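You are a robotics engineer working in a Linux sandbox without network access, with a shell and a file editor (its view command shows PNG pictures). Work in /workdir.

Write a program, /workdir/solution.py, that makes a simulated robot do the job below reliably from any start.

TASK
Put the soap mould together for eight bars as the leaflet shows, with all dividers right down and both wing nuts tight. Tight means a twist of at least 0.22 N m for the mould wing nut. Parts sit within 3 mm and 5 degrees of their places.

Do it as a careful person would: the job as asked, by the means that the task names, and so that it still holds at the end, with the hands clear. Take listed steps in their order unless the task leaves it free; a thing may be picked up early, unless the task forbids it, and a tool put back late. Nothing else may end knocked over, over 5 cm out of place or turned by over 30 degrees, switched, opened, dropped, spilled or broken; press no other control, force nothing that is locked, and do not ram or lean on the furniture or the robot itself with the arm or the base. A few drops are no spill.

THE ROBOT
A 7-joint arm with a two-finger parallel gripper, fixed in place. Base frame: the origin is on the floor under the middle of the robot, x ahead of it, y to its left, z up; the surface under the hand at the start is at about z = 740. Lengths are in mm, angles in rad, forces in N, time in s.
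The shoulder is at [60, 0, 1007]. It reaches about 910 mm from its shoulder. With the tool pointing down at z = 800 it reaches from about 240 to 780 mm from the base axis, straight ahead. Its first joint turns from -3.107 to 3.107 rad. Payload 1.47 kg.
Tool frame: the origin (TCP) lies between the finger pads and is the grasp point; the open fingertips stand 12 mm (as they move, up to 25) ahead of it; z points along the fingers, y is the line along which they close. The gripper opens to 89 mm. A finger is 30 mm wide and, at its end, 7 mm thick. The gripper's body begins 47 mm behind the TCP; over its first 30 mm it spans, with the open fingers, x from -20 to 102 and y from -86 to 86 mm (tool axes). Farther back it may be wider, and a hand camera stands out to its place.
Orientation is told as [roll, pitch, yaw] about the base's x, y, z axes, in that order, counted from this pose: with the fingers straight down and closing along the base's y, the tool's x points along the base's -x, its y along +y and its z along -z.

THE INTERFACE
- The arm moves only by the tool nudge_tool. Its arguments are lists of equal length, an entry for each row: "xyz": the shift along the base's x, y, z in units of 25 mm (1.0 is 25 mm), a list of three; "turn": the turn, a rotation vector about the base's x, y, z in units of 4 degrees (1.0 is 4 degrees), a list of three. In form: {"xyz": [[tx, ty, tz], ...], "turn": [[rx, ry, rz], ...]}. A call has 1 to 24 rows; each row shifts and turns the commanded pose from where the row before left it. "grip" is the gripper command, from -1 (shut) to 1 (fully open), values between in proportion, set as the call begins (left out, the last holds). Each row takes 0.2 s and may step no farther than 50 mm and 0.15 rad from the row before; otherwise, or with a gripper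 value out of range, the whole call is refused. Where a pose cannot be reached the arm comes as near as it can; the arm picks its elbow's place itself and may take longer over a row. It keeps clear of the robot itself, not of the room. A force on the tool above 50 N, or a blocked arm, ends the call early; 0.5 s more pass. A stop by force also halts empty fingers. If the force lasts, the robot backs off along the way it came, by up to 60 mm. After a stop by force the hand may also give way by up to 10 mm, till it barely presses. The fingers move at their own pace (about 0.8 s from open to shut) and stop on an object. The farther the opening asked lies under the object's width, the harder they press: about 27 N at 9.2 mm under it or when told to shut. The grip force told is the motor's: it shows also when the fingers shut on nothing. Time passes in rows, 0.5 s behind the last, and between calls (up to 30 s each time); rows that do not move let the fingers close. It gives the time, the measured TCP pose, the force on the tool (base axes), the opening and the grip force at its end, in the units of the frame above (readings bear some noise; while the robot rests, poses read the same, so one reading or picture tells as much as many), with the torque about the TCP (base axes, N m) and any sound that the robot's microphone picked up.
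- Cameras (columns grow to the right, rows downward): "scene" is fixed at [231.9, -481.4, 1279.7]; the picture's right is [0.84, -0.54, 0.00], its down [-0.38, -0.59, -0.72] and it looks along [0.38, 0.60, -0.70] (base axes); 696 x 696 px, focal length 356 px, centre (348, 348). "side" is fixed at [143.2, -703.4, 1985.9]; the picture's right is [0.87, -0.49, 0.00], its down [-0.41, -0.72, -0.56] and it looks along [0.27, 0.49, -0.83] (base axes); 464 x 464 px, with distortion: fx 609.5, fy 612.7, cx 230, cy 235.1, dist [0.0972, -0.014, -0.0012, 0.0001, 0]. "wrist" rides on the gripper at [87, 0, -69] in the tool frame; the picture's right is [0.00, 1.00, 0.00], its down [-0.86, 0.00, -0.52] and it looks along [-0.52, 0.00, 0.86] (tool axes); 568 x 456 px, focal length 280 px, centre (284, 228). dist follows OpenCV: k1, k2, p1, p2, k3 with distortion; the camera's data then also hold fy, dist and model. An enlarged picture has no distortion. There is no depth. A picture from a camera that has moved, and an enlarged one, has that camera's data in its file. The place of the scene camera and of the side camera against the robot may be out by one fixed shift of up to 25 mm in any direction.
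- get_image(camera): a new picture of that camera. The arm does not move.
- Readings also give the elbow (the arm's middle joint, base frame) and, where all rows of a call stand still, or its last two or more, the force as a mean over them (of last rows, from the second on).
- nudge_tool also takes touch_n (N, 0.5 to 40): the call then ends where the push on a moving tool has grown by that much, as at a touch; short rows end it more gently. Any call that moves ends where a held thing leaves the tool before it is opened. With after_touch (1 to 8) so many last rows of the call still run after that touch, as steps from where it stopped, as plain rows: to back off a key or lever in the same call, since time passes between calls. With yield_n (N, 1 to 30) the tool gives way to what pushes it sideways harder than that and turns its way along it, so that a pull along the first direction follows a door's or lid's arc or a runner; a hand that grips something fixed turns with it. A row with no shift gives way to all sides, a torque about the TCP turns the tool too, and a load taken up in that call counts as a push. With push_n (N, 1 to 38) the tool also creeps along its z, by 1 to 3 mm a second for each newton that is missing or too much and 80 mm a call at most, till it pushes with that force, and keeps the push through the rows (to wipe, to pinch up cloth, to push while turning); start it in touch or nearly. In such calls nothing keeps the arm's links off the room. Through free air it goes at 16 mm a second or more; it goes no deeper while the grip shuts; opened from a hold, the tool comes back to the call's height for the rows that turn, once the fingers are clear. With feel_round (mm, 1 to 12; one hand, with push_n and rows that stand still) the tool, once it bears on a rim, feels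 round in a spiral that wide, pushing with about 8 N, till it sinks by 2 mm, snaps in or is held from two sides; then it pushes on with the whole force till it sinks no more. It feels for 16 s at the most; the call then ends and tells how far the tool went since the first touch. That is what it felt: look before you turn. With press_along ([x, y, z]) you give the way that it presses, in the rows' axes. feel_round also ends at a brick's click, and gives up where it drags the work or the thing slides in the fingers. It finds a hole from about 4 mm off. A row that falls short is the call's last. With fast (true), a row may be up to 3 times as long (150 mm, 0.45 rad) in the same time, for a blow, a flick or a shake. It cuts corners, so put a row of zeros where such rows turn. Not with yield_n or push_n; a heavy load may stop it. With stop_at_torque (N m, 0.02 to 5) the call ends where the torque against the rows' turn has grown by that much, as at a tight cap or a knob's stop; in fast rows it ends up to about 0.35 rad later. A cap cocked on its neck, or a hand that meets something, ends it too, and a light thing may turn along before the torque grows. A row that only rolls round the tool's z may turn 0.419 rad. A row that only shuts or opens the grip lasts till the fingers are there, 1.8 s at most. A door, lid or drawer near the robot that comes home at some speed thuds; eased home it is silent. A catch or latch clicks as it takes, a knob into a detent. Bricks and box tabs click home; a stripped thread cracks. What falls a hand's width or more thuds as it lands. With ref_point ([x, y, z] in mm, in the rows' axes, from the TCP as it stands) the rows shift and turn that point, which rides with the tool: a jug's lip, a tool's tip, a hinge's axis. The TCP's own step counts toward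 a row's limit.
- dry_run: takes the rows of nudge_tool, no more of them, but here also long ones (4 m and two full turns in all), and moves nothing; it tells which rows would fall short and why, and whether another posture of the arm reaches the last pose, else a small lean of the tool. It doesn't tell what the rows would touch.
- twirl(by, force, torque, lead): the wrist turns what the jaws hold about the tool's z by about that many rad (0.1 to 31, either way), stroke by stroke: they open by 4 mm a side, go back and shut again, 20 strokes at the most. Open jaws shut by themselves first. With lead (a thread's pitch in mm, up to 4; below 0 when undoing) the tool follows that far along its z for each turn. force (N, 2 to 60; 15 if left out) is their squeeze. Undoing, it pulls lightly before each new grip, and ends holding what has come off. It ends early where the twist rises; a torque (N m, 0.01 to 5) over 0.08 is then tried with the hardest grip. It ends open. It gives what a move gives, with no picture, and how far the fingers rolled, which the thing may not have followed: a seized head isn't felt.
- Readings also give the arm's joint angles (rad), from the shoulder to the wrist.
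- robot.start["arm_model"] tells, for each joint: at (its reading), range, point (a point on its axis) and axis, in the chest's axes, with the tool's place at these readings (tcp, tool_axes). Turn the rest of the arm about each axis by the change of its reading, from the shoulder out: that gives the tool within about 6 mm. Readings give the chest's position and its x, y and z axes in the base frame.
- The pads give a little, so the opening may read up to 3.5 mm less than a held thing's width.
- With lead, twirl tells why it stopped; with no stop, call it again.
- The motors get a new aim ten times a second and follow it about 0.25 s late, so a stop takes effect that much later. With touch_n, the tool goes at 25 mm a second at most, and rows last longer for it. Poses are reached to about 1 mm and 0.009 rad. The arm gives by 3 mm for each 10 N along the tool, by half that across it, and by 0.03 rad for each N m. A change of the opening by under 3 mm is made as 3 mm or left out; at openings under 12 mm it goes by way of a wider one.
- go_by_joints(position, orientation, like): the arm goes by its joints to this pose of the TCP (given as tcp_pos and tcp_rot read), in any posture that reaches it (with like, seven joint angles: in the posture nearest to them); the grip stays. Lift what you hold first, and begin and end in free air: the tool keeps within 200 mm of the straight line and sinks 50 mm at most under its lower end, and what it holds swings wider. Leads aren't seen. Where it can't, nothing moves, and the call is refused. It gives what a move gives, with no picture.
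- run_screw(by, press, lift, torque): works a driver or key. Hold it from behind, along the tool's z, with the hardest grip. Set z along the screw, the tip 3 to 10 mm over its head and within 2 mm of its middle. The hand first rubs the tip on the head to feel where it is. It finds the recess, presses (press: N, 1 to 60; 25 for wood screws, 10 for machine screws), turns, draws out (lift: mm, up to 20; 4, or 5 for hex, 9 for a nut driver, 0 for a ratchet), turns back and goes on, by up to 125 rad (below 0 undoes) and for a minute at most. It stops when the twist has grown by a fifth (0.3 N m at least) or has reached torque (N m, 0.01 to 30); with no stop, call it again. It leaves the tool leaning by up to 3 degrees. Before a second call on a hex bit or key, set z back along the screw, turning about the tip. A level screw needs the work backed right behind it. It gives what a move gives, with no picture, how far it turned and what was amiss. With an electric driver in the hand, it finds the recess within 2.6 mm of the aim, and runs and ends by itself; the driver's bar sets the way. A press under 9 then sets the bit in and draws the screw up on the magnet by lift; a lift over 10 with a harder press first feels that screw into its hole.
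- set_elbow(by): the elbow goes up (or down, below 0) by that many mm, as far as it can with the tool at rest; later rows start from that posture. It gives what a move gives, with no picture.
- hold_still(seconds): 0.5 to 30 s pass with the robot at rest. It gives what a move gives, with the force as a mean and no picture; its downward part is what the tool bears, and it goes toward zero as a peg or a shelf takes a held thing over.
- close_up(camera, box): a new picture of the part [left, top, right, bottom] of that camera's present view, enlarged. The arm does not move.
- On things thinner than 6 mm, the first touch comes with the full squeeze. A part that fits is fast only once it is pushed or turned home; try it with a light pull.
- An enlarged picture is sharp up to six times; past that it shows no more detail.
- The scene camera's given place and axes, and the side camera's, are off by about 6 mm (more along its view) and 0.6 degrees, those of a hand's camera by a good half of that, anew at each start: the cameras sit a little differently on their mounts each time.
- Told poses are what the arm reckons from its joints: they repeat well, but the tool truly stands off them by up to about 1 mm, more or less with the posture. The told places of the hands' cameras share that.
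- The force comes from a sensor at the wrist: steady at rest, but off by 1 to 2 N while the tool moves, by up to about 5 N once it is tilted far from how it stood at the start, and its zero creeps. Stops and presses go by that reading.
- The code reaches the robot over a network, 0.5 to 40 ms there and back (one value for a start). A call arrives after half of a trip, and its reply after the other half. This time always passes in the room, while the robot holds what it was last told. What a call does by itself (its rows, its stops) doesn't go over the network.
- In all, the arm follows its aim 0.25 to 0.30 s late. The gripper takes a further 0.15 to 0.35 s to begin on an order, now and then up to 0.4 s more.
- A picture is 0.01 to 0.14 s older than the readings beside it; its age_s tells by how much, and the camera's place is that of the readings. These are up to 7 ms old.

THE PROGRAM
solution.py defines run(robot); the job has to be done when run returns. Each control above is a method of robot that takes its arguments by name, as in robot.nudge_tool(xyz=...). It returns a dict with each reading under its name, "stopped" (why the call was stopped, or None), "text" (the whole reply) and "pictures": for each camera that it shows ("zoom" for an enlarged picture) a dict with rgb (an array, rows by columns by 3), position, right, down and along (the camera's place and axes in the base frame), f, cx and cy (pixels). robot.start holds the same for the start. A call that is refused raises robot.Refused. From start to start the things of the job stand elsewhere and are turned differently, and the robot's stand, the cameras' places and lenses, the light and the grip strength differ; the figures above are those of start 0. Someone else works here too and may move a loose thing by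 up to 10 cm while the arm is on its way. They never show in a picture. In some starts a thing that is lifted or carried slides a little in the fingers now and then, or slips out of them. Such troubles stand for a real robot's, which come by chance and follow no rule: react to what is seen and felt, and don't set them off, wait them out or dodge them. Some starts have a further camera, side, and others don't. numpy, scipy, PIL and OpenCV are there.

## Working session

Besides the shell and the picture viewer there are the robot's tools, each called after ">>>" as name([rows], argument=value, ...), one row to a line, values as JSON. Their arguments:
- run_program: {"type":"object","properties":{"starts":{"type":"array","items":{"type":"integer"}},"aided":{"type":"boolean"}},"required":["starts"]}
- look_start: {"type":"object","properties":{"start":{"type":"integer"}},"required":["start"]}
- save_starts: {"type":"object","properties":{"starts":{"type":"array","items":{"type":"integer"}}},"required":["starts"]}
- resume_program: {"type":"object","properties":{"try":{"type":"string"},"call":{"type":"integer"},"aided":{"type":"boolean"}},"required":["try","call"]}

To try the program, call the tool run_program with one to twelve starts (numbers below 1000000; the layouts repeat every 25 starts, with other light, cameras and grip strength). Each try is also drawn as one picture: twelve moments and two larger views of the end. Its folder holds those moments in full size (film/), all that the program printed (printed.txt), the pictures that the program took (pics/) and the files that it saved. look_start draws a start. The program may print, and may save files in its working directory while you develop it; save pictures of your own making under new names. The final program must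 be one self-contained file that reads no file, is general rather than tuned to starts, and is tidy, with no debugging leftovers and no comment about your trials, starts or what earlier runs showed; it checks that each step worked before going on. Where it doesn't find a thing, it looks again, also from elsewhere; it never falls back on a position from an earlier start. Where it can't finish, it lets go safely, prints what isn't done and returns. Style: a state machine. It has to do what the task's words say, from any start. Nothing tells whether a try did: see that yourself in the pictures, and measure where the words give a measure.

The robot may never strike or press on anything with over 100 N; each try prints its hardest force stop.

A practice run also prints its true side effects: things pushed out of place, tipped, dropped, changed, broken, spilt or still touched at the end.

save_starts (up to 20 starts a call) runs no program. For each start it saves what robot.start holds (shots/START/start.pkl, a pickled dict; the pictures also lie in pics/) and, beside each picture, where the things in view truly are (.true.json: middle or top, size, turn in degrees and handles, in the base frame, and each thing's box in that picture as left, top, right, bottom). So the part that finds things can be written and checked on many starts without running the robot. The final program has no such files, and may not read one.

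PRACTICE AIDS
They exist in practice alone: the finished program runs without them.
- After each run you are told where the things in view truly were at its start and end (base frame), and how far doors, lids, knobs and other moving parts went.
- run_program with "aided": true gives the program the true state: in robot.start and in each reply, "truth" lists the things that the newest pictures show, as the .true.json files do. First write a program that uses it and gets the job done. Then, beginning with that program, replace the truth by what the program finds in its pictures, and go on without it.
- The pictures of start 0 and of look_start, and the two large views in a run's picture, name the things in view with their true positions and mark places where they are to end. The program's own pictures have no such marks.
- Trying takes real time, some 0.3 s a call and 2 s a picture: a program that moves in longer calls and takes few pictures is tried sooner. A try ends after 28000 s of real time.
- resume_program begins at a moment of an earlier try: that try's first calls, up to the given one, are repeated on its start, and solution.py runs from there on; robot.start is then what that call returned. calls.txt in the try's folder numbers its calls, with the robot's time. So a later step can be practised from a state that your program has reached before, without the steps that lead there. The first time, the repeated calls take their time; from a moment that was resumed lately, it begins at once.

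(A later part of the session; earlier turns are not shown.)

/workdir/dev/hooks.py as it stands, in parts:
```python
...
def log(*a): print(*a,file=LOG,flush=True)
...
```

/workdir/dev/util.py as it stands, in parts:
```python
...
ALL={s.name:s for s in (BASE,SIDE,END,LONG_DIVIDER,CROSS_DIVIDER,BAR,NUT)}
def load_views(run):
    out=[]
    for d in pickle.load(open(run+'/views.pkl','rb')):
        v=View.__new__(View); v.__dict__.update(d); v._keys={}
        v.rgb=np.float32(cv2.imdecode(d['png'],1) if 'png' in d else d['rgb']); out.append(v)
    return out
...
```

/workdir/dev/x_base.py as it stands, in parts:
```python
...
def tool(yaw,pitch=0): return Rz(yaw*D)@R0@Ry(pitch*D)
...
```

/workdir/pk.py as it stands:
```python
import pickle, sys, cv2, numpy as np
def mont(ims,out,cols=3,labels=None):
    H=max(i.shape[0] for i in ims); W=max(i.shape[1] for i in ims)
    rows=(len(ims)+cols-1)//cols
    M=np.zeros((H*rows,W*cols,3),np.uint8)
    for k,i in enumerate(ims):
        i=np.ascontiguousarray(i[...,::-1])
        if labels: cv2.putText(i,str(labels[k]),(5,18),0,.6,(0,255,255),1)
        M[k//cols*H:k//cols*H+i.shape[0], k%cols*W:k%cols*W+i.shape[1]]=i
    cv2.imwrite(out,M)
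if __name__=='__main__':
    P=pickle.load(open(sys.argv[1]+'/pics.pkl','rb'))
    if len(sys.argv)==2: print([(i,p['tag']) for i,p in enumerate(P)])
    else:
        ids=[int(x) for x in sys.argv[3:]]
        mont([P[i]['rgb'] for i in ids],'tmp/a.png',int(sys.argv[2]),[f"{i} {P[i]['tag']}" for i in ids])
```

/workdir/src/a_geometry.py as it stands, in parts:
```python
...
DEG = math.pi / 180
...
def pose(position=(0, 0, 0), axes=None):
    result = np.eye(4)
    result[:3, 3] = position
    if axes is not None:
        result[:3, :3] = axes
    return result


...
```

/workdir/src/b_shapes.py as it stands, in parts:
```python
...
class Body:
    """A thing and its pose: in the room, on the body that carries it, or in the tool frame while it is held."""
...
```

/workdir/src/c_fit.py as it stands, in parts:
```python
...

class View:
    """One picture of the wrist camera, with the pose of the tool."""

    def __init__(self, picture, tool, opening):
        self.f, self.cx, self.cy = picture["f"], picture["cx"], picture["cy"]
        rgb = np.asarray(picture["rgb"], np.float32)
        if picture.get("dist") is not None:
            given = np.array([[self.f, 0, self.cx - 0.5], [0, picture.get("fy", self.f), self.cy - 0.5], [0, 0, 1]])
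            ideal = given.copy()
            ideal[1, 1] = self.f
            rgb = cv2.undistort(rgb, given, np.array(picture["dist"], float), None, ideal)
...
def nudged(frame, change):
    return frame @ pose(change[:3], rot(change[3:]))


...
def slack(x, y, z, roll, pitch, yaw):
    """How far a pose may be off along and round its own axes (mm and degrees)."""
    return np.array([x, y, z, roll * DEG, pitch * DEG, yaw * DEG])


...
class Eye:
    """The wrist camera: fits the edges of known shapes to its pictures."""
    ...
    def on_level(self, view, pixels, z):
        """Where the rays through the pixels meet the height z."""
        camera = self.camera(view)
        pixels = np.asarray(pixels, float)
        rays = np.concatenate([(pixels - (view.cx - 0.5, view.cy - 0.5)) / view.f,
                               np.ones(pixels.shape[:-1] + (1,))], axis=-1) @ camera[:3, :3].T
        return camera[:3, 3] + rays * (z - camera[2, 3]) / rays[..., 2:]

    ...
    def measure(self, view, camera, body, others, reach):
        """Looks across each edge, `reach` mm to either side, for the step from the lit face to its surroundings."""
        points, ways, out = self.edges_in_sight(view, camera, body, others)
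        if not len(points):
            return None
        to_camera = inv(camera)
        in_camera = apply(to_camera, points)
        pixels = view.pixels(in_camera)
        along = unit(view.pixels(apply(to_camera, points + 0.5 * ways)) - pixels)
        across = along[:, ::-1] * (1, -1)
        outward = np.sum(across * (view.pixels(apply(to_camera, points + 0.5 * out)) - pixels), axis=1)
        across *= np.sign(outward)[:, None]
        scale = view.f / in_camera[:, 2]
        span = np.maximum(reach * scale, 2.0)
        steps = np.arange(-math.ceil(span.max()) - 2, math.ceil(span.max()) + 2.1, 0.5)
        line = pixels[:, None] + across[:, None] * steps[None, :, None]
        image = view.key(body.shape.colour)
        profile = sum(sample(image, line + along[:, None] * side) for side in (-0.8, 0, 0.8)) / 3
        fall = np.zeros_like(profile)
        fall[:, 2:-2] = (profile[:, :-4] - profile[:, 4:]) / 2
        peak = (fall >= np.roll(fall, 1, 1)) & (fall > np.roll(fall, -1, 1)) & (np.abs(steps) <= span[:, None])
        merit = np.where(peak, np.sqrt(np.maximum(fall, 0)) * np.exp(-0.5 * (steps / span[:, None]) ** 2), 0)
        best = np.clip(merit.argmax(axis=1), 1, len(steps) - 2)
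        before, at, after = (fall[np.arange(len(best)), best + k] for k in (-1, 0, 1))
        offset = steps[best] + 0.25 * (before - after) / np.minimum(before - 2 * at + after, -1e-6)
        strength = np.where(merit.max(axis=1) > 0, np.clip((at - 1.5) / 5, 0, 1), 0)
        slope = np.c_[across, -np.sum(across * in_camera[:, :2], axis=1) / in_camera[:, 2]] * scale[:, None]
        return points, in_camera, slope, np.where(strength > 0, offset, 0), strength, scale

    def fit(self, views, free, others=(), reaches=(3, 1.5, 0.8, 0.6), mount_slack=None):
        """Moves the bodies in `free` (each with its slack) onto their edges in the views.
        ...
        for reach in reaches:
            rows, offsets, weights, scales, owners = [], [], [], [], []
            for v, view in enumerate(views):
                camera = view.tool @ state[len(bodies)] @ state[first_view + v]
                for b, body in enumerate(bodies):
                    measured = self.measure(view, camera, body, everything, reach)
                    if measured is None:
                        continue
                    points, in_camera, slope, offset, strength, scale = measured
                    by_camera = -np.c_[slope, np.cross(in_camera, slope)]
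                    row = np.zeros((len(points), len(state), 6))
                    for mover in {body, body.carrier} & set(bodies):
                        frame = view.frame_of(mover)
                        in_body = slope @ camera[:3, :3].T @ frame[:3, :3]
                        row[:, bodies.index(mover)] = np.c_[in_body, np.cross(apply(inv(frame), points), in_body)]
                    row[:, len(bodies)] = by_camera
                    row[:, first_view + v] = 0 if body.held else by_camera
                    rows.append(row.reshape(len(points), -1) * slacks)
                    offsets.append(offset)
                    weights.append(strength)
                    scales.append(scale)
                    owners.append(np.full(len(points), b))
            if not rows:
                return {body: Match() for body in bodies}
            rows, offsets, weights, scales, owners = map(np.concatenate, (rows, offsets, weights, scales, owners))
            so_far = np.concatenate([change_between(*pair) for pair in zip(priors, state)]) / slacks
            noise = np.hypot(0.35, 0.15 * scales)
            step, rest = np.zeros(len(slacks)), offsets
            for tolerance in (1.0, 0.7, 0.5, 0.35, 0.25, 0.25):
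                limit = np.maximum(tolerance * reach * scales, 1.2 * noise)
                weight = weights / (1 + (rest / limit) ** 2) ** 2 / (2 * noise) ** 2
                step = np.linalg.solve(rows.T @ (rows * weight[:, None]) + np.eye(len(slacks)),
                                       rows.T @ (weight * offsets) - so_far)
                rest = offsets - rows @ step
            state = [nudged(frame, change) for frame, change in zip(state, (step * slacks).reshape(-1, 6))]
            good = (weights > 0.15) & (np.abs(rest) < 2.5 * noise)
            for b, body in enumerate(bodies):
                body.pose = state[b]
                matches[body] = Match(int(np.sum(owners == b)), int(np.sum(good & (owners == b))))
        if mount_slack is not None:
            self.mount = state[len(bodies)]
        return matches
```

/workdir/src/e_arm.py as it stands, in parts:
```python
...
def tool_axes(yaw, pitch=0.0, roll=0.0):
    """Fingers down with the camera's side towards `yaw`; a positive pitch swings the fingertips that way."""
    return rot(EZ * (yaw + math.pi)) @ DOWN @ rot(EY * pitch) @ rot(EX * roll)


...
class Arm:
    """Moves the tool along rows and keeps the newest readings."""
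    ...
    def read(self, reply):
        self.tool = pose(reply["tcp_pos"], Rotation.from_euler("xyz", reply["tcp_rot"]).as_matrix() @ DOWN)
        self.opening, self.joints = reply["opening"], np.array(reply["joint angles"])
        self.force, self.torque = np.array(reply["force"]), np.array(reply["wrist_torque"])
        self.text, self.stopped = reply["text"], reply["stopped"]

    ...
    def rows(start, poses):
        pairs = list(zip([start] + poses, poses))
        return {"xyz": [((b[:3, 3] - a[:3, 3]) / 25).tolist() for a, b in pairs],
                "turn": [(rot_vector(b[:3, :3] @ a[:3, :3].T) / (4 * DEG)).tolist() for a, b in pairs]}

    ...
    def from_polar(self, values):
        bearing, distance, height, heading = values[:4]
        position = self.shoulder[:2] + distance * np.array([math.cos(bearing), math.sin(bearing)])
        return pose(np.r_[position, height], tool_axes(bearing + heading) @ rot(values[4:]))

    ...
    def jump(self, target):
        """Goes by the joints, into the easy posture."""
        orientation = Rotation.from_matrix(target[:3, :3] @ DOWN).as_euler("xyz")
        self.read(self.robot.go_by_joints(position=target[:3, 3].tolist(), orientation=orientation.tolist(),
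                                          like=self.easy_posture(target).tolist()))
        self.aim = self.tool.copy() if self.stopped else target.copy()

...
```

>>> resume_program(try="010_start7", call=307, aided=true)

```text
start 7: the program ran to its end; ended at 570 s after 68 calls; force stops 0; side effects: none; picture: runs/011_start7/film.png
truly, at the start (base frame, mm): soap mould base middle [395.0, 27.0, 786.0], turned -24.0 degrees; long mould side middle [409.0, 212.0, 768.0], turned -1.0 degrees; long mould side middle [409.0, 416.0, 768.0], turned -119.0 degrees; short mould end middle [535.0, -137.0, 771.0], turned -180.0 degrees; short mould end middle [535.0, -313.0, 771.0], turned 0.0 degrees; long divider middle [535.0, 382.0, 771.0], turned -90.0 degrees; cross divider middle [535.0, -181.0, 771.0], turned 0.0 degrees; cross divider middle [535.0, -225.0, 771.0], turned 0.0 degrees; cross divider middle [535.0, -269.0, 771.0], turned 0.0 degrees; teal clamp bar middle [759.0, 388.0, 750.0], turned 16.0 degrees; teal clamp bar middle [722.0, -317.0, 750.0], turned -124.0 degrees; mould wing nut middle [487.0, -409.0, 748.0], turned -21.0 degrees; mould wing nut middle [589.0, -387.0, 748.0], turned 143.0 degrees
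truly, at the end (base frame, mm): soap mould base middle [394.0, 28.0, 786.0], turned -24.0 degrees; long mould side middle [367.0, -34.0, 783.0], turned -24.0 degrees; long mould side middle [422.0, 89.0, 783.0], turned 156.0 degrees; short mould end middle [295.0, 71.0, 786.0], turned -114.0 degrees; short mould end middle [492.0, -17.0, 786.0], turned 66.0 degrees; long divider middle [394.0, 26.0, 786.0], turned 156.0 degrees; cross divider middle [346.0, 48.0, 786.0], turned 66.0 degrees; cross divider middle [394.0, 27.0, 786.0], turned 66.0 degrees; cross divider middle [441.0, 5.0, 786.0], turned 66.0 degrees; teal clamp bar middle [506.0, -22.0, 813.0], turned 66.0 degrees; teal clamp bar middle [282.0, 77.0, 813.0], turned -114.0 degrees; mould wing nut middle [283.0, 78.0, 832.0], turned 27.0 degrees; mould wing nut middle [589.0, -387.0, 748.0], turned 143.0 degrees
```

```bash
cd /workdir; W=200 ./lg runs/011* | grep -vE "grip|nudge9|^a |^the|^chest|^joint|^elbow|^opening" | head -70
```

```text
== start_nut #294
 #295 t438 hold_{'seconds': 0.5} p[282.1 77.4 855.7] F[-0.9 -2. -5.1] M[-0.03 0.01 -0.01] o15.6 g28 
 #310 t440 nudge1 p[282. 77.3 854.7] F[0.2 0.3 0.1] M[-0.05 0.02 0.01] o42.4 g0 out of reach, approached as far as the arm can: row 1 (row 1: the arm would meet the robot's body; short by 3.0 mm and 0
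 #313 t450 nudge16{'stop_at_torque': 0.1} p[283. 77.3 854.3] F[2.7 -2.5 0.1] M[-0.08 -0.08 0.04] o15.6 g28 
 #318 t459 nudge16{'stop_at_torque': 0.1} p[283.1 77.3 854.6] F[2.8 -2.5 -0.1] M[-0.14 -0.22 0.04] o14.8 g28 
 #322 t471 nudge16{'stop_at_torque': 0.1} p[283.1 77.3 855.] F[3.5 -2.4 0.] M[-0.01 0.02 0.02] o14.8 g28 
 #326 t481 nudge16{'stop_at_torque': 0.1} p[282.9 77.4 855.9] F[3.6 -1.9 -0.1] M[-0.05 -0.04 0.04] o14.8 g28 
 #330 t492 nudge16{'stop_at_torque': 0.1} p[283.1 77.2 856.5] F[2.5 -2.7 0.] M[0. 0.01 0.04] o14.8 g28 
 #335 t502 nudge16{'stop_at_torque': 0.1} p[282.7 77.4 856.8] F[3.4 -1.7 -0.9] M[-0.02 -0.07 -0.01] o14.8 g28 
 #339 t514 nudge16{'stop_at_torque': 0.1} p[282.8 77.6 856.9] F[3.3 -1.9 0.2] M[-0.02 0.04 0.02] o14.8 g28 
 #343 t524 nudge16{'stop_at_torque': 0.1} p[281.8 77.4 859.7] F[0.7 -0.9 2.1] M[-0.02 -0.01 0.02] o4.0 g26 
 #347 t533 nudge16{'stop_at_torque': 0.1} p[281.9 77.6 859.3] F[-2. -2.4 2.9] M[0. 0.02 0.01] o4.0 g26 
 #352 t543 nudge16{'stop_at_torque': 0.1} p[282.9 77.5 858.7] F[1.7 -2.3 -0.1] M[-0.01 -0.1 0.04] o4.0 g26 
 #356 t551 nudge16{'stop_at_torque': 0.1} p[282.5 77.2 859.3] F[0.3 0.1 -0.1] M[0.03 0 -0.02] o4.0 g25 stopped in row 11: the torque grew by the amount asked; the commanded pose is now the measured on
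t: 551.0
tcp_pos: [282.5, 77.2, 859.3]
tcp_rot: [0.007, -0.015, 1.182]
force: [0.3, 0.1, -0.1]
wrist_torque: [0.03, 0.0, -0.02]
stopped in row 11: the torque grew by the amount asked; the commanded pose is now the measured one
 #357 t552 hold_{'seconds': 0.5} p[282.5 77.2 859.3] F[-0.2 -0.7 0.5] M[-0.1 0.06 -0.1] o4.0 g25 
 #358 t553 nudge3 p[282.5 77.2 859.3] F[0.2 0.4 0.] M[-0.13 0.06 0.11] o4.0 g26 
-133.97060390696495
 #359 t554 nudge3 p[282.5 77.2 859.3] F[-0.2 0.3 0.] M[0.16 -0.08 0.07] o4.0 g26 
-137.0072802211583
 #360 t555 nudge3 p[282.5 77.2 859.3] F[0.2 0 0.1] M[-0.21 0.1 0.05] o4.0 g25 
-140.10125231486475
 #361 t556 nudge3 p[282.5 77.2 859.3] F[-0.1 -0.4 0.2] M[-0.18 0.09 0.08] o4.0 g26 
-142.96624183861525
 #362 t558 nudge3 p[282.4 77.2 859.3] F[-0.7 -0.5 0.4] M[0.16 -0.12 0.07] o4.0 g26 
-146.0106826800747
 #363 t559 nudge3 p[282.4 77.3 859.3] F[0.6 0.6 0.] M[-0.13 0.09 0.2] o4.0 g26 
-148.9557401041486
 #364 t560 nudge3 p[282.5 77.2 859.3] F[0.4 0 0.] M[-0.18 0.14 0.19] o4.0 g26 
-152.01636792897511
 #365 t561 nudge3 p[282.5 77.2 859.3] F[-0.9 -0.6 0.6] M[0.14 -0.13 0.13] o4.0 g26 
-154.9965506516276
 #366 t562 nudge3 p[282.5 77.2 859.3] F[0.8 0.6 -0.2] M[0.09 -0.1 0.24] o4.0 g26 
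-157.9759311863079
 #367 t563 nudge3 p[282.5 77.2 859.3] F[-0.7 -0.8 0.1] M[0.17 -0.24 0.2] o4.0 g26 
-160.72612860293586
 #368 t564 nudge3 p[282.4 77.2 859.3] F[-0.3 -0.6 -0.1] M[0.17 -0.21 0.24] o4.0 g26 
-163.71347421297858
 #369 t566 nudge3 p[282.5 77.1 859.3] F[-0.8 -0.7 0.4] M[0.12 -0.21 0.23] o4.4 g26 
-166.83208704598852
 #370 t567 nudge3 p[282.5 77.2 859.3] F[0.3 -0.4 0.] M[0.14 -0.22 0.3] o4.4 g27 
-169.89259381435107
 #371 t568 nudge3 p[282.5 77.2 859.2] F[1.4 0.6 0.1] M[-0.08 0.18 0.31] o4.4 g26 
-172.585810605565
 #375 t570 nudge2 p[281.8 77.2 919.5] F[-0.1 -0.2 -0.1] M[0.03 -0.02 0.] o42.8 g0 
cpu 0.40927981000000013
```

```bash
cd /workdir; ./sv 3 1 009_start7:22n 009_start7:34n 009_start7:18n 009_start7:1n 009_start7:2n 009_start4:22n
```

```text
(no output)
```

View /workdir/tmp/a.png

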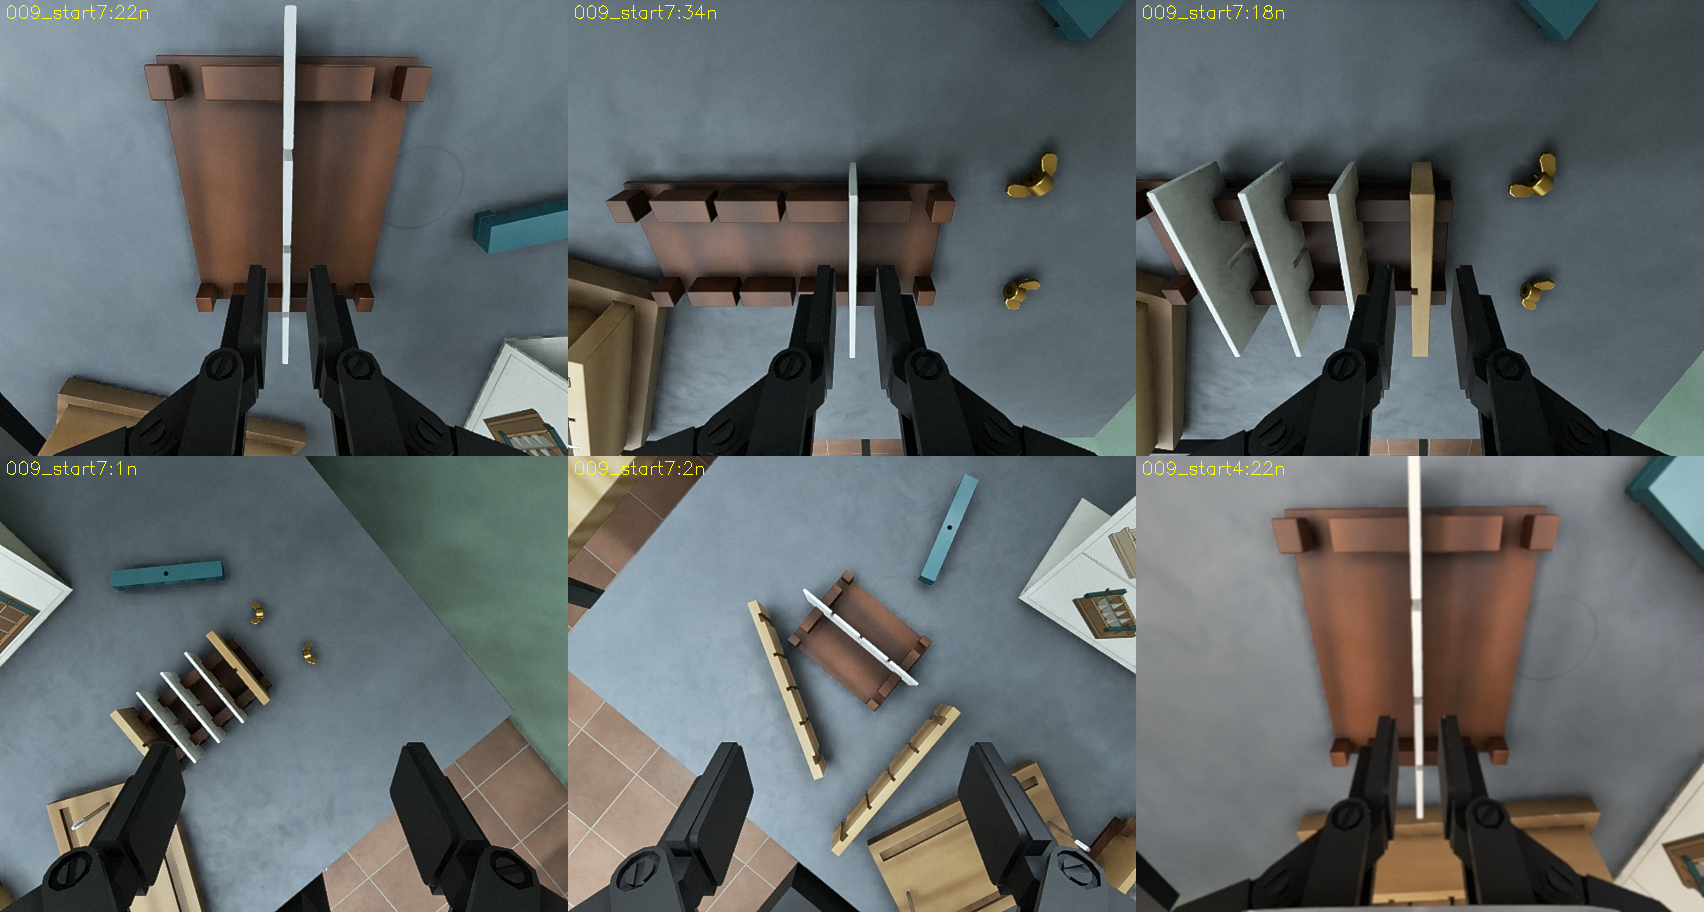

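```bash
cd /workdir && python3 - <<'E'
exec(open('/workdir/dev/util.py').read())
V=load_views('runs/009_start7')
for i,px,fl in ((22,[(146,65),(173,65),(203,66),(283,66),(374,68),(403,67),(431,67),(148,98),(430,100),(196,311),(212,311),(374,311),(197,297)],[(157,56),(418,58)]),
  (34,[(39,201),(65,201),(86,201),(142,201),(150,201),(210,201),(218,201),(279,201),(343,201),(364,201),(387,201),(47,222),(385,222),(83,290),(86,306),(366,306),(368,290)],[(58,182),(378,183)])):
    v=V[i]; eye=Eye.__new__(Eye); eye.mount=v.mount
    for z in (768,772):
        print(i,z,eye.on_level(v,px,z)[:,:2].round().astype(int).tolist())
    print(eye.on_level(v,fl,746))
E
cat > dev/x7.py <<'E'
def run(robot):
    arm=Arm(robot)
    arm.line(pose(np.r_[arm.tool[:2,3],1060],arm.tool[:3,:3]))
    arm.jump(pose((420,0,950),tool_axes(0)))
    def ok(*T):
        r=robot.dry_run(**arm.rows(arm.aim,list(T))); return r['would fall short'],r['text']
    first=True
    for b in (0,25):
      for z in (770,815,855,925):
        line=[]
        for h in (0,-60,60,-120,120,-165,165):
            base=arm.from_polar(np.r_[b*DEG,360,z,h*DEG/2,0,0,0])
            way=[base]+[arm.from_polar(np.r_[b*DEG,r,z,h*DEG,0,0,0]) for r in range(330,120,-10)]
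            s,t=ok(*way)
            if first: print(s,t[:900]); first=False
            line.append(str(s)[:60])
        log(b,z,line)
E
./mk dev/x7.py
```

```text
22 768 [[469, 468], [482, 468], [496, 468], [533, 468], [576, 467], [590, 468], [603, 468], [466, 454], [607, 454], [466, 301], [479, 301], [606, 301], [469, 316]]
22 772 [[471, 468], [483, 468], [497, 468], [533, 468], [575, 467], [589, 468], [602, 468], [468, 454], [605, 454], [468, 306], [480, 306], [604, 306], [471, 321]]
[[466.63 471.42 746.  ]
 [605.52 471.31 746.  ]]
34 768 [[583, -123], [583, -138], [583, -150], [582, -184], [582, -189], [582, -225], [582, -229], [582, -266], [582, -305], [582, -317], [582, -331], [568, -121], [568, -333], [510, -122], [494, -118], [493, -332], [509, -331]]
34 772 [[584, -126], [584, -141], [584, -154], [584, -186], [584, -191], [584, -226], [584, -230], [584, -266], [584, -304], [584, -316], [584, -330], [570, -125], [570, -331], [514, -126], [498, -122], [497, -331], [513, -330]]
[[ 585.69 -120.33  746.  ]
 [ 584.81 -331.83  746.  ]]
```

>>> run_program(starts=[0], aided=true)

```text
start 0: the program crashed; ended at 5 s after 17 calls; force stops 0; side effects: none; picture: runs/012_start0/film.png
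truly, at the start (base frame, mm): soap mould base middle [529.0, 79.0, 786.0], turned -11.0 degrees; long mould side middle [409.0, 455.0, 772.0], turned -46.0 degrees; long mould side middle [627.0, 248.0, 768.0], turned 178.0 degrees; short mould end middle [535.0, -137.0, 771.0], turned -180.0 degrees; short mould end middle [535.0, -313.0, 771.0], turned 0.0 degrees; long divider middle [535.0, 382.0, 771.0], turned -90.0 degrees; cross divider middle [535.0, -181.0, 771.0], turned 0.0 degrees; cross divider middle [535.0, -225.0, 771.0], turned 0.0 degrees; cross divider middle [535.0, -269.0, 771.0], turned 0.0 degrees; teal clamp bar middle [742.0, 292.0, 750.0], turned -3.0 degrees; teal clamp bar middle [740.0, -289.0, 750.0], turned 76.0 degrees; mould wing nut middle [533.0, -462.0, 748.0], turned 54.0 degrees; mould wing nut middle [550.0, -377.0, 748.0], turned -15.0 degrees
truly, at the end (base frame, mm): soap mould base middle [529.0, 79.0, 786.0], turned -11.0 degrees; long mould side middle [409.0, 455.0, 772.0], turned -46.0 degrees; long mould side middle [627.0, 248.0, 768.0], turned 178.0 degrees; short mould end middle [535.0, -137.0, 771.0], turned -180.0 degrees; short mould end middle [535.0, -313.0, 771.0], turned 0.0 degrees; cross divider middle [535.0, -181.0, 771.0], turned 0.0 degrees; cross divider middle [535.0, -225.0, 771.0], turned 0.0 degrees; cross divider middle [535.0, -269.0, 771.0], turned 0.0 degrees; teal clamp bar middle [742.0, 292.0, 750.0], turned -3.0 degrees; teal clamp bar middle [740.0, -289.0, 750.0], turned 76.0 degrees; mould wing nut middle [533.0, -462.0, 748.0], turned 54.0 degrees; mould wing nut middle [550.0, -377.0, 748.0], turned -15.0 degrees
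row 18, 19, 20, 21, 22 (row 18: joint 4 at its end (1 is at the shoulder); short by 10.0 mm and 0.0 rad; another posture of the arm reaches the last pose) would fall short: row 18, 19, 20, 21, 22 (row 18: joint 4 at its end (1 is at the shoulder); short by 10.0 mm and 0.0 rad; another posture of the arm reaches the last pose)
Traceback (most recent call last):
  File "solution.py", line 1396, in run
    s,t=ok(*way)
        ~~^^^^^^
  File "solution.py", line 1388, in ok
    r=robot.dry_run(**arm.rows(arm.aim,list(T))); return r['would fall short'],r['text']
                                                         ~^^^^^^^^^^^^^^^^^^^^
KeyError: 'would fall short'
```

```bash
cd /workdir && cat runs/012*/log.txt | cut -c1-470
```

```text
0 770 ['row 18, 19, 20, 21, 22 (row 18: joint 4 at its end (1 is at ', 'row 18, 19, 20, 21, 22 (row 18: joint 4 at its end (1 is at ', 'row 18, 19, 20, 21, 22 (row 18: joint 4 at its end (1 is at ', 'row 18, 19, 20, 21, 22 (row 18: joint 4 at its end (1 is at ', 'row 18, 19, 20, 21, 22 (row 18: joint 4 at its end (1 is at ', 'row 15, 16, 17, 18, 19, 20, 21, 22 (row 15: the arm would me', 'row 18, 19, 20, 21, 22 (row 18: joint 4 at its end (1 is at ']
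0 815 ['row 20, 21, 22 (row 20: joint 2, 4 at its end (1 is at the s', 'row 20, 21, 22 (row 20: joint 2, 4 at its end (1 is at the s', 'row 20, 21, 22 (row 20: joint 2, 4 at its end (1 is at the s', 'row 20, 21, 22 (row 20: joint 2, 4 at its end (1 is at the s', 'row 20, 21, 22 (row 20: joint 2, 4 at its end (1 is at the s', 'row 16, 17, 18, 19, 20, 21, 22 (row 16: the arm would meet t', "row 19, 20, 21, 22 (row 19: the arm would meet the robot's b"]
```

```bash
cd /workdir && python3 - <<'E'
def sub(f,a,b,c=1):
    s=open(f).read(); assert a in s,(f,a); open(f,'w').write(s.replace(a,b) if c==0 else s.replace(a,b,c))
# a spread of each body's outline is fitted along with the poses
sub('src/c_fit.py','np.where(strength > 0, offset, 0), strength, scale\n','np.where(strength > 0, offset, 0), strength, scale, 2 * np.abs(outward)\n')
sub('src/c_fit.py','points, in_camera, slope, offset, strength, scale = measured','points, in_camera, slope, offset, strength, scale, widening = measured')
sub('src/c_fit.py','''rows.append(row.reshape(len(points), -1) * slacks)''','''glow = np.outer(EDGE_GLOW * np.hypot(1, 0.4 * widening), np.eye(len(bodies))[b])
                    rows.append(np.c_[row.reshape(len(points), -1) * slacks, glow])''')
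sub('src/c_fit.py','''            noise = np.hypot(0.35, 0.15 * scales)
            step, rest = np.zeros(len(slacks)), offsets
''','''            so_far, noise, rest = np.r_[so_far, np.zeros(len(bodies))], np.hypot(0.35, 0.15 * scales), offsets
''')
sub('src/c_fit.py','np.eye(len(slacks)),','np.eye(len(so_far)),')
sub('src/c_fit.py','''            state = [nudged(frame, change) for frame, change in zip(state, (step * slacks).reshape(-1, 6))]''','''            changes = (step[:len(slacks)] * slacks).reshape(-1, 6)
            state = [nudged(frame, change) for frame, change in zip(state, changes)]''')
sub('src/c_fit.py','''

class View:''','''EDGE_GLOW = 0.4


class View:''')
E
cat > dev/t12.py <<'E'
exec(open('/workdir/dev/util.py').read())
for run in ('007_start0','009_start2','009_start4','009_start6','009_start7'):
    for v in load_views('runs/'+run):
        if hasattr(v,'bodies') and len(v.bodies)==1 and v.bodies[0][0] not in('base','wing nut'):
            eye=Eye.__new__(Eye); eye.mount=v.mount; n,p=v.bodies[0]; out=[]
            for EDGE_GLOW in (1e-4,0.4,1.0):
                b=Body(ALL[n],p.copy()); m=eye.fit([v],{b:slack(5,4,5,.3,3,2)},(),(2,1.5,.8,.6))[b]
                out.append('z%.1f p%.1f'%(b.pose[2,3],-b.pose[2,0]/DEG))
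            print(run,n,m,out)
E
python3 dev/t12.py
```

```text
007_start0 long side Match(seen=181, found=181) ['z796.2 p-0.0', 'z796.9 p0.2', 'z796.9 p0.2']
007_start0 long side Match(seen=181, found=180) ['z799.8 p-1.7', 'z799.7 p-1.7', 'z799.7 p-1.7']
007_start0 short end Match(seen=100, found=100) ['z795.5 p0.1', 'z795.3 p0.0', 'z795.2 p-0.0']
007_start0 short end Match(seen=100, found=100) ['z795.4 p-0.0', 'z795.5 p-0.1', 'z795.5 p-0.1']
007_start0 long divider Match(seen=141, found=141) ['z800.3 p3.2', 'z795.7 p0.2', 'z795.6 p0.1']
007_start0 cross divider Match(seen=88, found=88) ['z800.3 p-2.0', 'z796.9 p-0.6', 'z796.6 p-0.5']
007_start0 cross divider Match(seen=88, found=88) ['z799.8 p-2.0', 'z797.4 p-0.9', 'z797.1 p-0.8']
007_start0 cross divider Match(seen=88, found=88) ['z799.6 p-2.0', 'z797.8 p-1.2', 'z797.5 p-1.1']
007_start0 clamp bar Match(seen=144, found=142) ['z759.3 p-0.5', 'z758.5 p0.2', 'z758.4 p0.3']
007_start0 clamp bar Match(seen=144, found=144) ['z761.8 p0.8', 'z760.3 p0.1', 'z760.2 p0.1']
009_start2 long side Match(seen=179, found=179) ['z795.6 p0.1', 'z795.4 p0.1', 'z795.4 p0.1']
009_start2 long side Match(seen=179, found=179) ['z803.2 p0.5', 'z802.0 p0.1', 'z802.0 p0.1']
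009_start2 short end Match(seen=100, found=100) ['z796.7 p0.7', 'z795.7 p0.3', 'z795.7 p0.3']
009_start2 short end Match(seen=100, found=100) ['z797.0 p-0.5', 'z797.0 p-0.5', 'z796.9 p-0.5']
009_start2 long divider Match(seen=139, found=139) ['z800.9 p2.8', 'z797.5 p0.2', 'z797.4 p0.2']
009_start4 long side Match(seen=179, found=179) ['z797.6 p-0.5', 'z796.3 p-0.2', 'z796.3 p-0.2']
009_start4 long side Match(seen=179, found=179) ['z802.5 p0.2', 'z802.0 p0.1', 'z802.0 p0.1']
009_start4 short end Match(seen=100, found=100) ['z796.3 p0.5', 'z795.8 p0.4', 'z795.7 p0.3']
009_start4 short end Match(seen=100, found=100) ['z797.1 p-0.4', 'z797.1 p-0.4', 'z797.1 p-0.4']
009_start4 long divider Match(seen=141, found=141) ['z800.9 p3.1', 'z796.7 p0.1', 'z796.6 p0.1']
009_start4 cross divider Match(seen=88, found=88) ['z800.2 p-2.0', 'z797.5 p-0.8', 'z797.2 p-0.7']
009_start6 long side Match(seen=179, found=179) ['z803.3 p-0.1', 'z803.2 p-0.1', 'z803.2 p-0.1']
009_start6 long side Match(seen=181, found=181) ['z795.6 p0.2', 'z795.5 p0.2', 'z795.4 p0.2']
009_start6 short end Match(seen=100, found=100) ['z795.7 p0.1', 'z795.8 p0.2', 'z795.8 p0.2']
009_start7 long side Match(seen=181, found=181) ['z796.2 p-0.0', 'z796.5 p0.1', 'z796.4 p0.0']
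009_start7 long side Match(seen=181, found=181) ['z795.3 p0.4', 'z796.3 p-0.0', 'z796.3 p-0.0']
009_start7 short end Match(seen=100, found=100) ['z795.6 p-0.0', 'z796.1 p0.2', 'z796.1 p0.2']
009_start7 short end Match(seen=100, found=100) ['z795.4 p0.2', 'z796.3 p-0.1', 'z796.4 p-0.1']
009_start7 long divider Match(seen=144, found=144) ['z796.7 p-0.1', 'z796.8 p0.1', 'z796.8 p0.1']
009_start7 cross divider Match(seen=88, found=88) ['z799.2 p-1.4', 'z797.6 p-0.7', 'z797.4 p-0.6']
009_start7 cross divider Match(seen=88, found=88) ['z798.4 p-1.1', 'z797.1 p-0.6', 'z797.0 p-0.6']
009_start7 cross divider Match(seen=88, found=88) ['z797.8 p-1.0', 'z796.8 p-0.4', 'z796.7 p-0.4']
009_start7 clamp bar Match(seen=144, found=143) ['z762.2 p0.6', 'z761.6 p0.3', 'z761.6 p0.3']
009_start7 clamp bar Match(seen=144, found=144) ['z760.3 p0.0', 'z760.3 p0.1', 'z760.3 p0.1']
```

```bash
cd /workdir && ls -la . src dev runs && wc -l src/*.py dev/*.py && cat mk lg sv
```

```text
.:
total 132
drwxr-xr-x 10 agent agent  4096 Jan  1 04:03 .
drwxr-xr-x 22 root  root   4096 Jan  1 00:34 ..
drwxr-xr-x  2 agent agent  4096 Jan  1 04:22 __pycache__
drwxr-xr-x  2 agent agent  4096 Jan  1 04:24 dev
-rwxr-xr-x  1 agent agent   264 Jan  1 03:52 lg
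-rwxr-xr-x  1 agent agent   109 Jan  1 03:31 mk
-rw-r--r--  1 agent agent   593 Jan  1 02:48 mont.py
drwxr-xr-x  2 agent agent  4096 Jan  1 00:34 pics
-rw-r--r--  1 agent agent   774 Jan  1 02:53 pk.py
drwxr-xr-x 27 agent agent  4096 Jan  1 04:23 runs
drwxr-xr-x 14 agent agent  4096 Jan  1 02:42 shots
-rw-r--r--  1 agent agent   728 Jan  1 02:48 show_truth.py
-rw-r--r--  1 agent agent 67557 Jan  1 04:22 solution.py
drwxr-xr-x  2 agent agent  4096 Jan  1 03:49 src
drwxr-xr-x  3 agent agent  4096 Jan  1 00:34 start0
-rwxr-xr-x  1 agent agent   467 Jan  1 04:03 sv
drwxr-xr-x  2 agent agent  4096 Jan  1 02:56 tmp

dev:
total 100
drwxr-xr-x  2 agent agent 4096 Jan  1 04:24 .
drwxr-xr-x 10 agent agent 4096 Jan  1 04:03 ..
-rw-r--r--  1 agent agent 5768 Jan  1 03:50 hooks.py
-rw-r--r--  1 agent agent  700 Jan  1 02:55 t1.py
-rw-r--r--  1 agent agent 1642 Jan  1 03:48 t10.py
-rw-r--r--  1 agent agent 1015 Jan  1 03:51 t11.py
-rw-r--r--  1 agent agent  583 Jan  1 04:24 t12.py
-rw-r--r--  1 agent agent  494 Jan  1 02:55 t2.py
-rw-r--r--  1 agent agent  641 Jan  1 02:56 t3.py
-rw-r--r--  1 agent agent 2996 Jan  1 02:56 t4.py
-rw-r--r--  1 agent agent  901 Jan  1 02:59 t5.py
-rw-r--r--  1 agent agent  734 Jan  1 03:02 t6.py
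-rw-r--r--  1 agent agent  876 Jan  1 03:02 t7.py
-rw-r--r--  1 agent agent 1441 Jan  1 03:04 t8.py
-rw-r--r--  1 agent agent  537 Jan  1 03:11 t9.py
-rw-r--r--  1 agent agent 2560 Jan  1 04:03 util.py
-rw-r--r--  1 agent agent 1449 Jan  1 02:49 x1.py
-rw-r--r--  1 agent agent 2000 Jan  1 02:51 x2.py
-rw-r--r--  1 agent agent 1079 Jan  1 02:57 x3.py
-rw-r--r--  1 agent agent 1617 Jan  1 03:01 x4.py
-rw-r--r--  1 agent agent  131 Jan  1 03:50 x5.py
-rw-r--r--  1 agent agent 1177 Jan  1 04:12 x6.py
-rw-r--r--  1 agent agent  685 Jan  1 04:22 x7.py
-rw-r--r--  1 agent agent 3661 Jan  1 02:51 x_base.py

runs:
total 108
drwxr-xr-x 27 agent agent 4096 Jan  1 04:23 .
drwxr-xr-x 10 agent agent 4096 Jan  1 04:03 ..
drwxr-xr-x  4 agent agent 4096 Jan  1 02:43 002_start0
drwxr-xr-x  4 agent agent 4096 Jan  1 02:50 003_start0
drwxr-xr-x  4 agent agent 4096 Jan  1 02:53 004_start0
drwxr-xr-x  4 agent agent 4096 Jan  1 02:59 005_start0
drwxr-xr-x  4 agent agent 4096 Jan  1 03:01 006_start0
drwxr-xr-x  4 agent agent 4096 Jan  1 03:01 006_start1
drwxr-xr-x  4 agent agent 4096 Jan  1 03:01 006_start10
drwxr-xr-x  4 agent agent 4096 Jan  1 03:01 006_start11
drwxr-xr-x  4 agent agent 4096 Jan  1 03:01 006_start2
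drwxr-xr-x  4 agent agent 4096 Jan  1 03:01 006_start3
drwxr-xr-x  4 agent agent 4096 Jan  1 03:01 006_start4
drwxr-xr-x  4 agent agent 4096 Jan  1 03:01 006_start5
drwxr-xr-x  4 agent agent 4096 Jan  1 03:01 006_start6
drwxr-xr-x  4 agent agent 4096 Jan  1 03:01 006_start7
drwxr-xr-x  4 agent agent 4096 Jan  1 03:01 006_start8
drwxr-xr-x  4 agent agent 4096 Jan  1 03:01 006_start9
drwxr-xr-x  4 agent agent 4096 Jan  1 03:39 007_start0
drwxr-xr-x  4 agent agent 4096 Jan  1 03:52 008_start1
drwxr-xr-x  4 agent agent 4096 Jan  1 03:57 009_start2
drwxr-xr-x  4 agent agent 4096 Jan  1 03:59 009_start4
drwxr-xr-x  4 agent agent 4096 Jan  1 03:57 009_start6
drwxr-xr-x  4 agent agent 4096 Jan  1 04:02 009_start7
drwxr-xr-x  4 agent agent 4096 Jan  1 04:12 010_start7
drwxr-xr-x  4 agent agent 4096 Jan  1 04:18 011_start7
drwxr-xr-x  4 agent agent 4096 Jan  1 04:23 012_start0

src:
total 88
drwxr-xr-x  2 agent agent  4096 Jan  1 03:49 .
drwxr-xr-x 10 agent agent  4096 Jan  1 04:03 ..
-rw-r--r--  1 agent agent  2165 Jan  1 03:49 a_geometry.py
-rw-r--r--  1 agent agent  5941 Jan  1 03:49 b_shapes.py
-rw-r--r--  1 agent agent 11046 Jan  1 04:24 c_fit.py
-rw-r--r--  1 agent agent  9594 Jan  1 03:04 d_find.py
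-rw-r--r--  1 agent agent  4737 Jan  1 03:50 d_nut.py
-rw-r--r--  1 agent agent  9455 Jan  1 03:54 e_arm.py
-rw-r--r--  1 agent agent  8885 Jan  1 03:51 f_plan.py
-rw-r--r--  1 agent agent  9491 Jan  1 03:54 g_job.py
   91 src/a_geometry.py
  122 src/b_shapes.py
  212 src/c_fit.py
  172 src/d_find.py
   90 src/d_nut.py
  194 src/e_arm.py
  191 src/f_plan.py
  207 src/g_job.py
  105 dev/hooks.py
   11 dev/t1.py
   22 dev/t10.py
   15 dev/t11.py
    9 dev/t12.py
    8 dev/t2.py
   13 dev/t3.py
   33 dev/t4.py
   12 dev/t5.py
   12 dev/t6.py
   14 dev/t7.py
   20 dev/t8.py
    9 dev/t9.py
   50 dev/util.py
   19 dev/x1.py
   30 dev/x2.py
   23 dev/x3.py
   26 dev/x4.py
    5 dev/x5.py
   25 dev/x6.py
   17 dev/x7.py
   73 dev/x_base.py
 1830 total
#!/bin/sh
cd /workdir; cat src/[a-y]_*.py dev/hooks.py "$@" > solution.py; python3 -m py_compile solution.py
#!/bin/sh
# lg RUN [from-pattern] : compact log
sed -e 's/stopped in row \([0-9]*\): the force on the tool changed.*/TOUCH\1/' -e "s/{'touch_n': /{t/" -e 's/  */ /g' -e 's/\[ /[/g' -e 's/ \]/]/g' -e 's/-0\. /0 /g' -e 's/ 0\. / 0 /g' $1/log.txt | cut -c1-${W:-260}
#!/usr/bin/env python3
# sv cols scale run:view ...
exec(open('/workdir/dev/util.py').read())
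ims=[];C={}
for a in sys.argv[3:]:
    r,i=a.split(':'); r=glob.glob('/workdir/runs/'+r)[0]
    if i=='end':
        im=cv2.imread(r+'/film.png')[600:,640:,::-1]; ims.append(im); continue
    if r not in C: C[r]=load_views(r)
    ims.append(show(C[r][int(i.rstrip('n'))],float(sys.argv[2]),not i.endswith('n')))
mont(ims,'/workdir/tmp/a.png',int(sys.argv[1]),sys.argv[3:])
```

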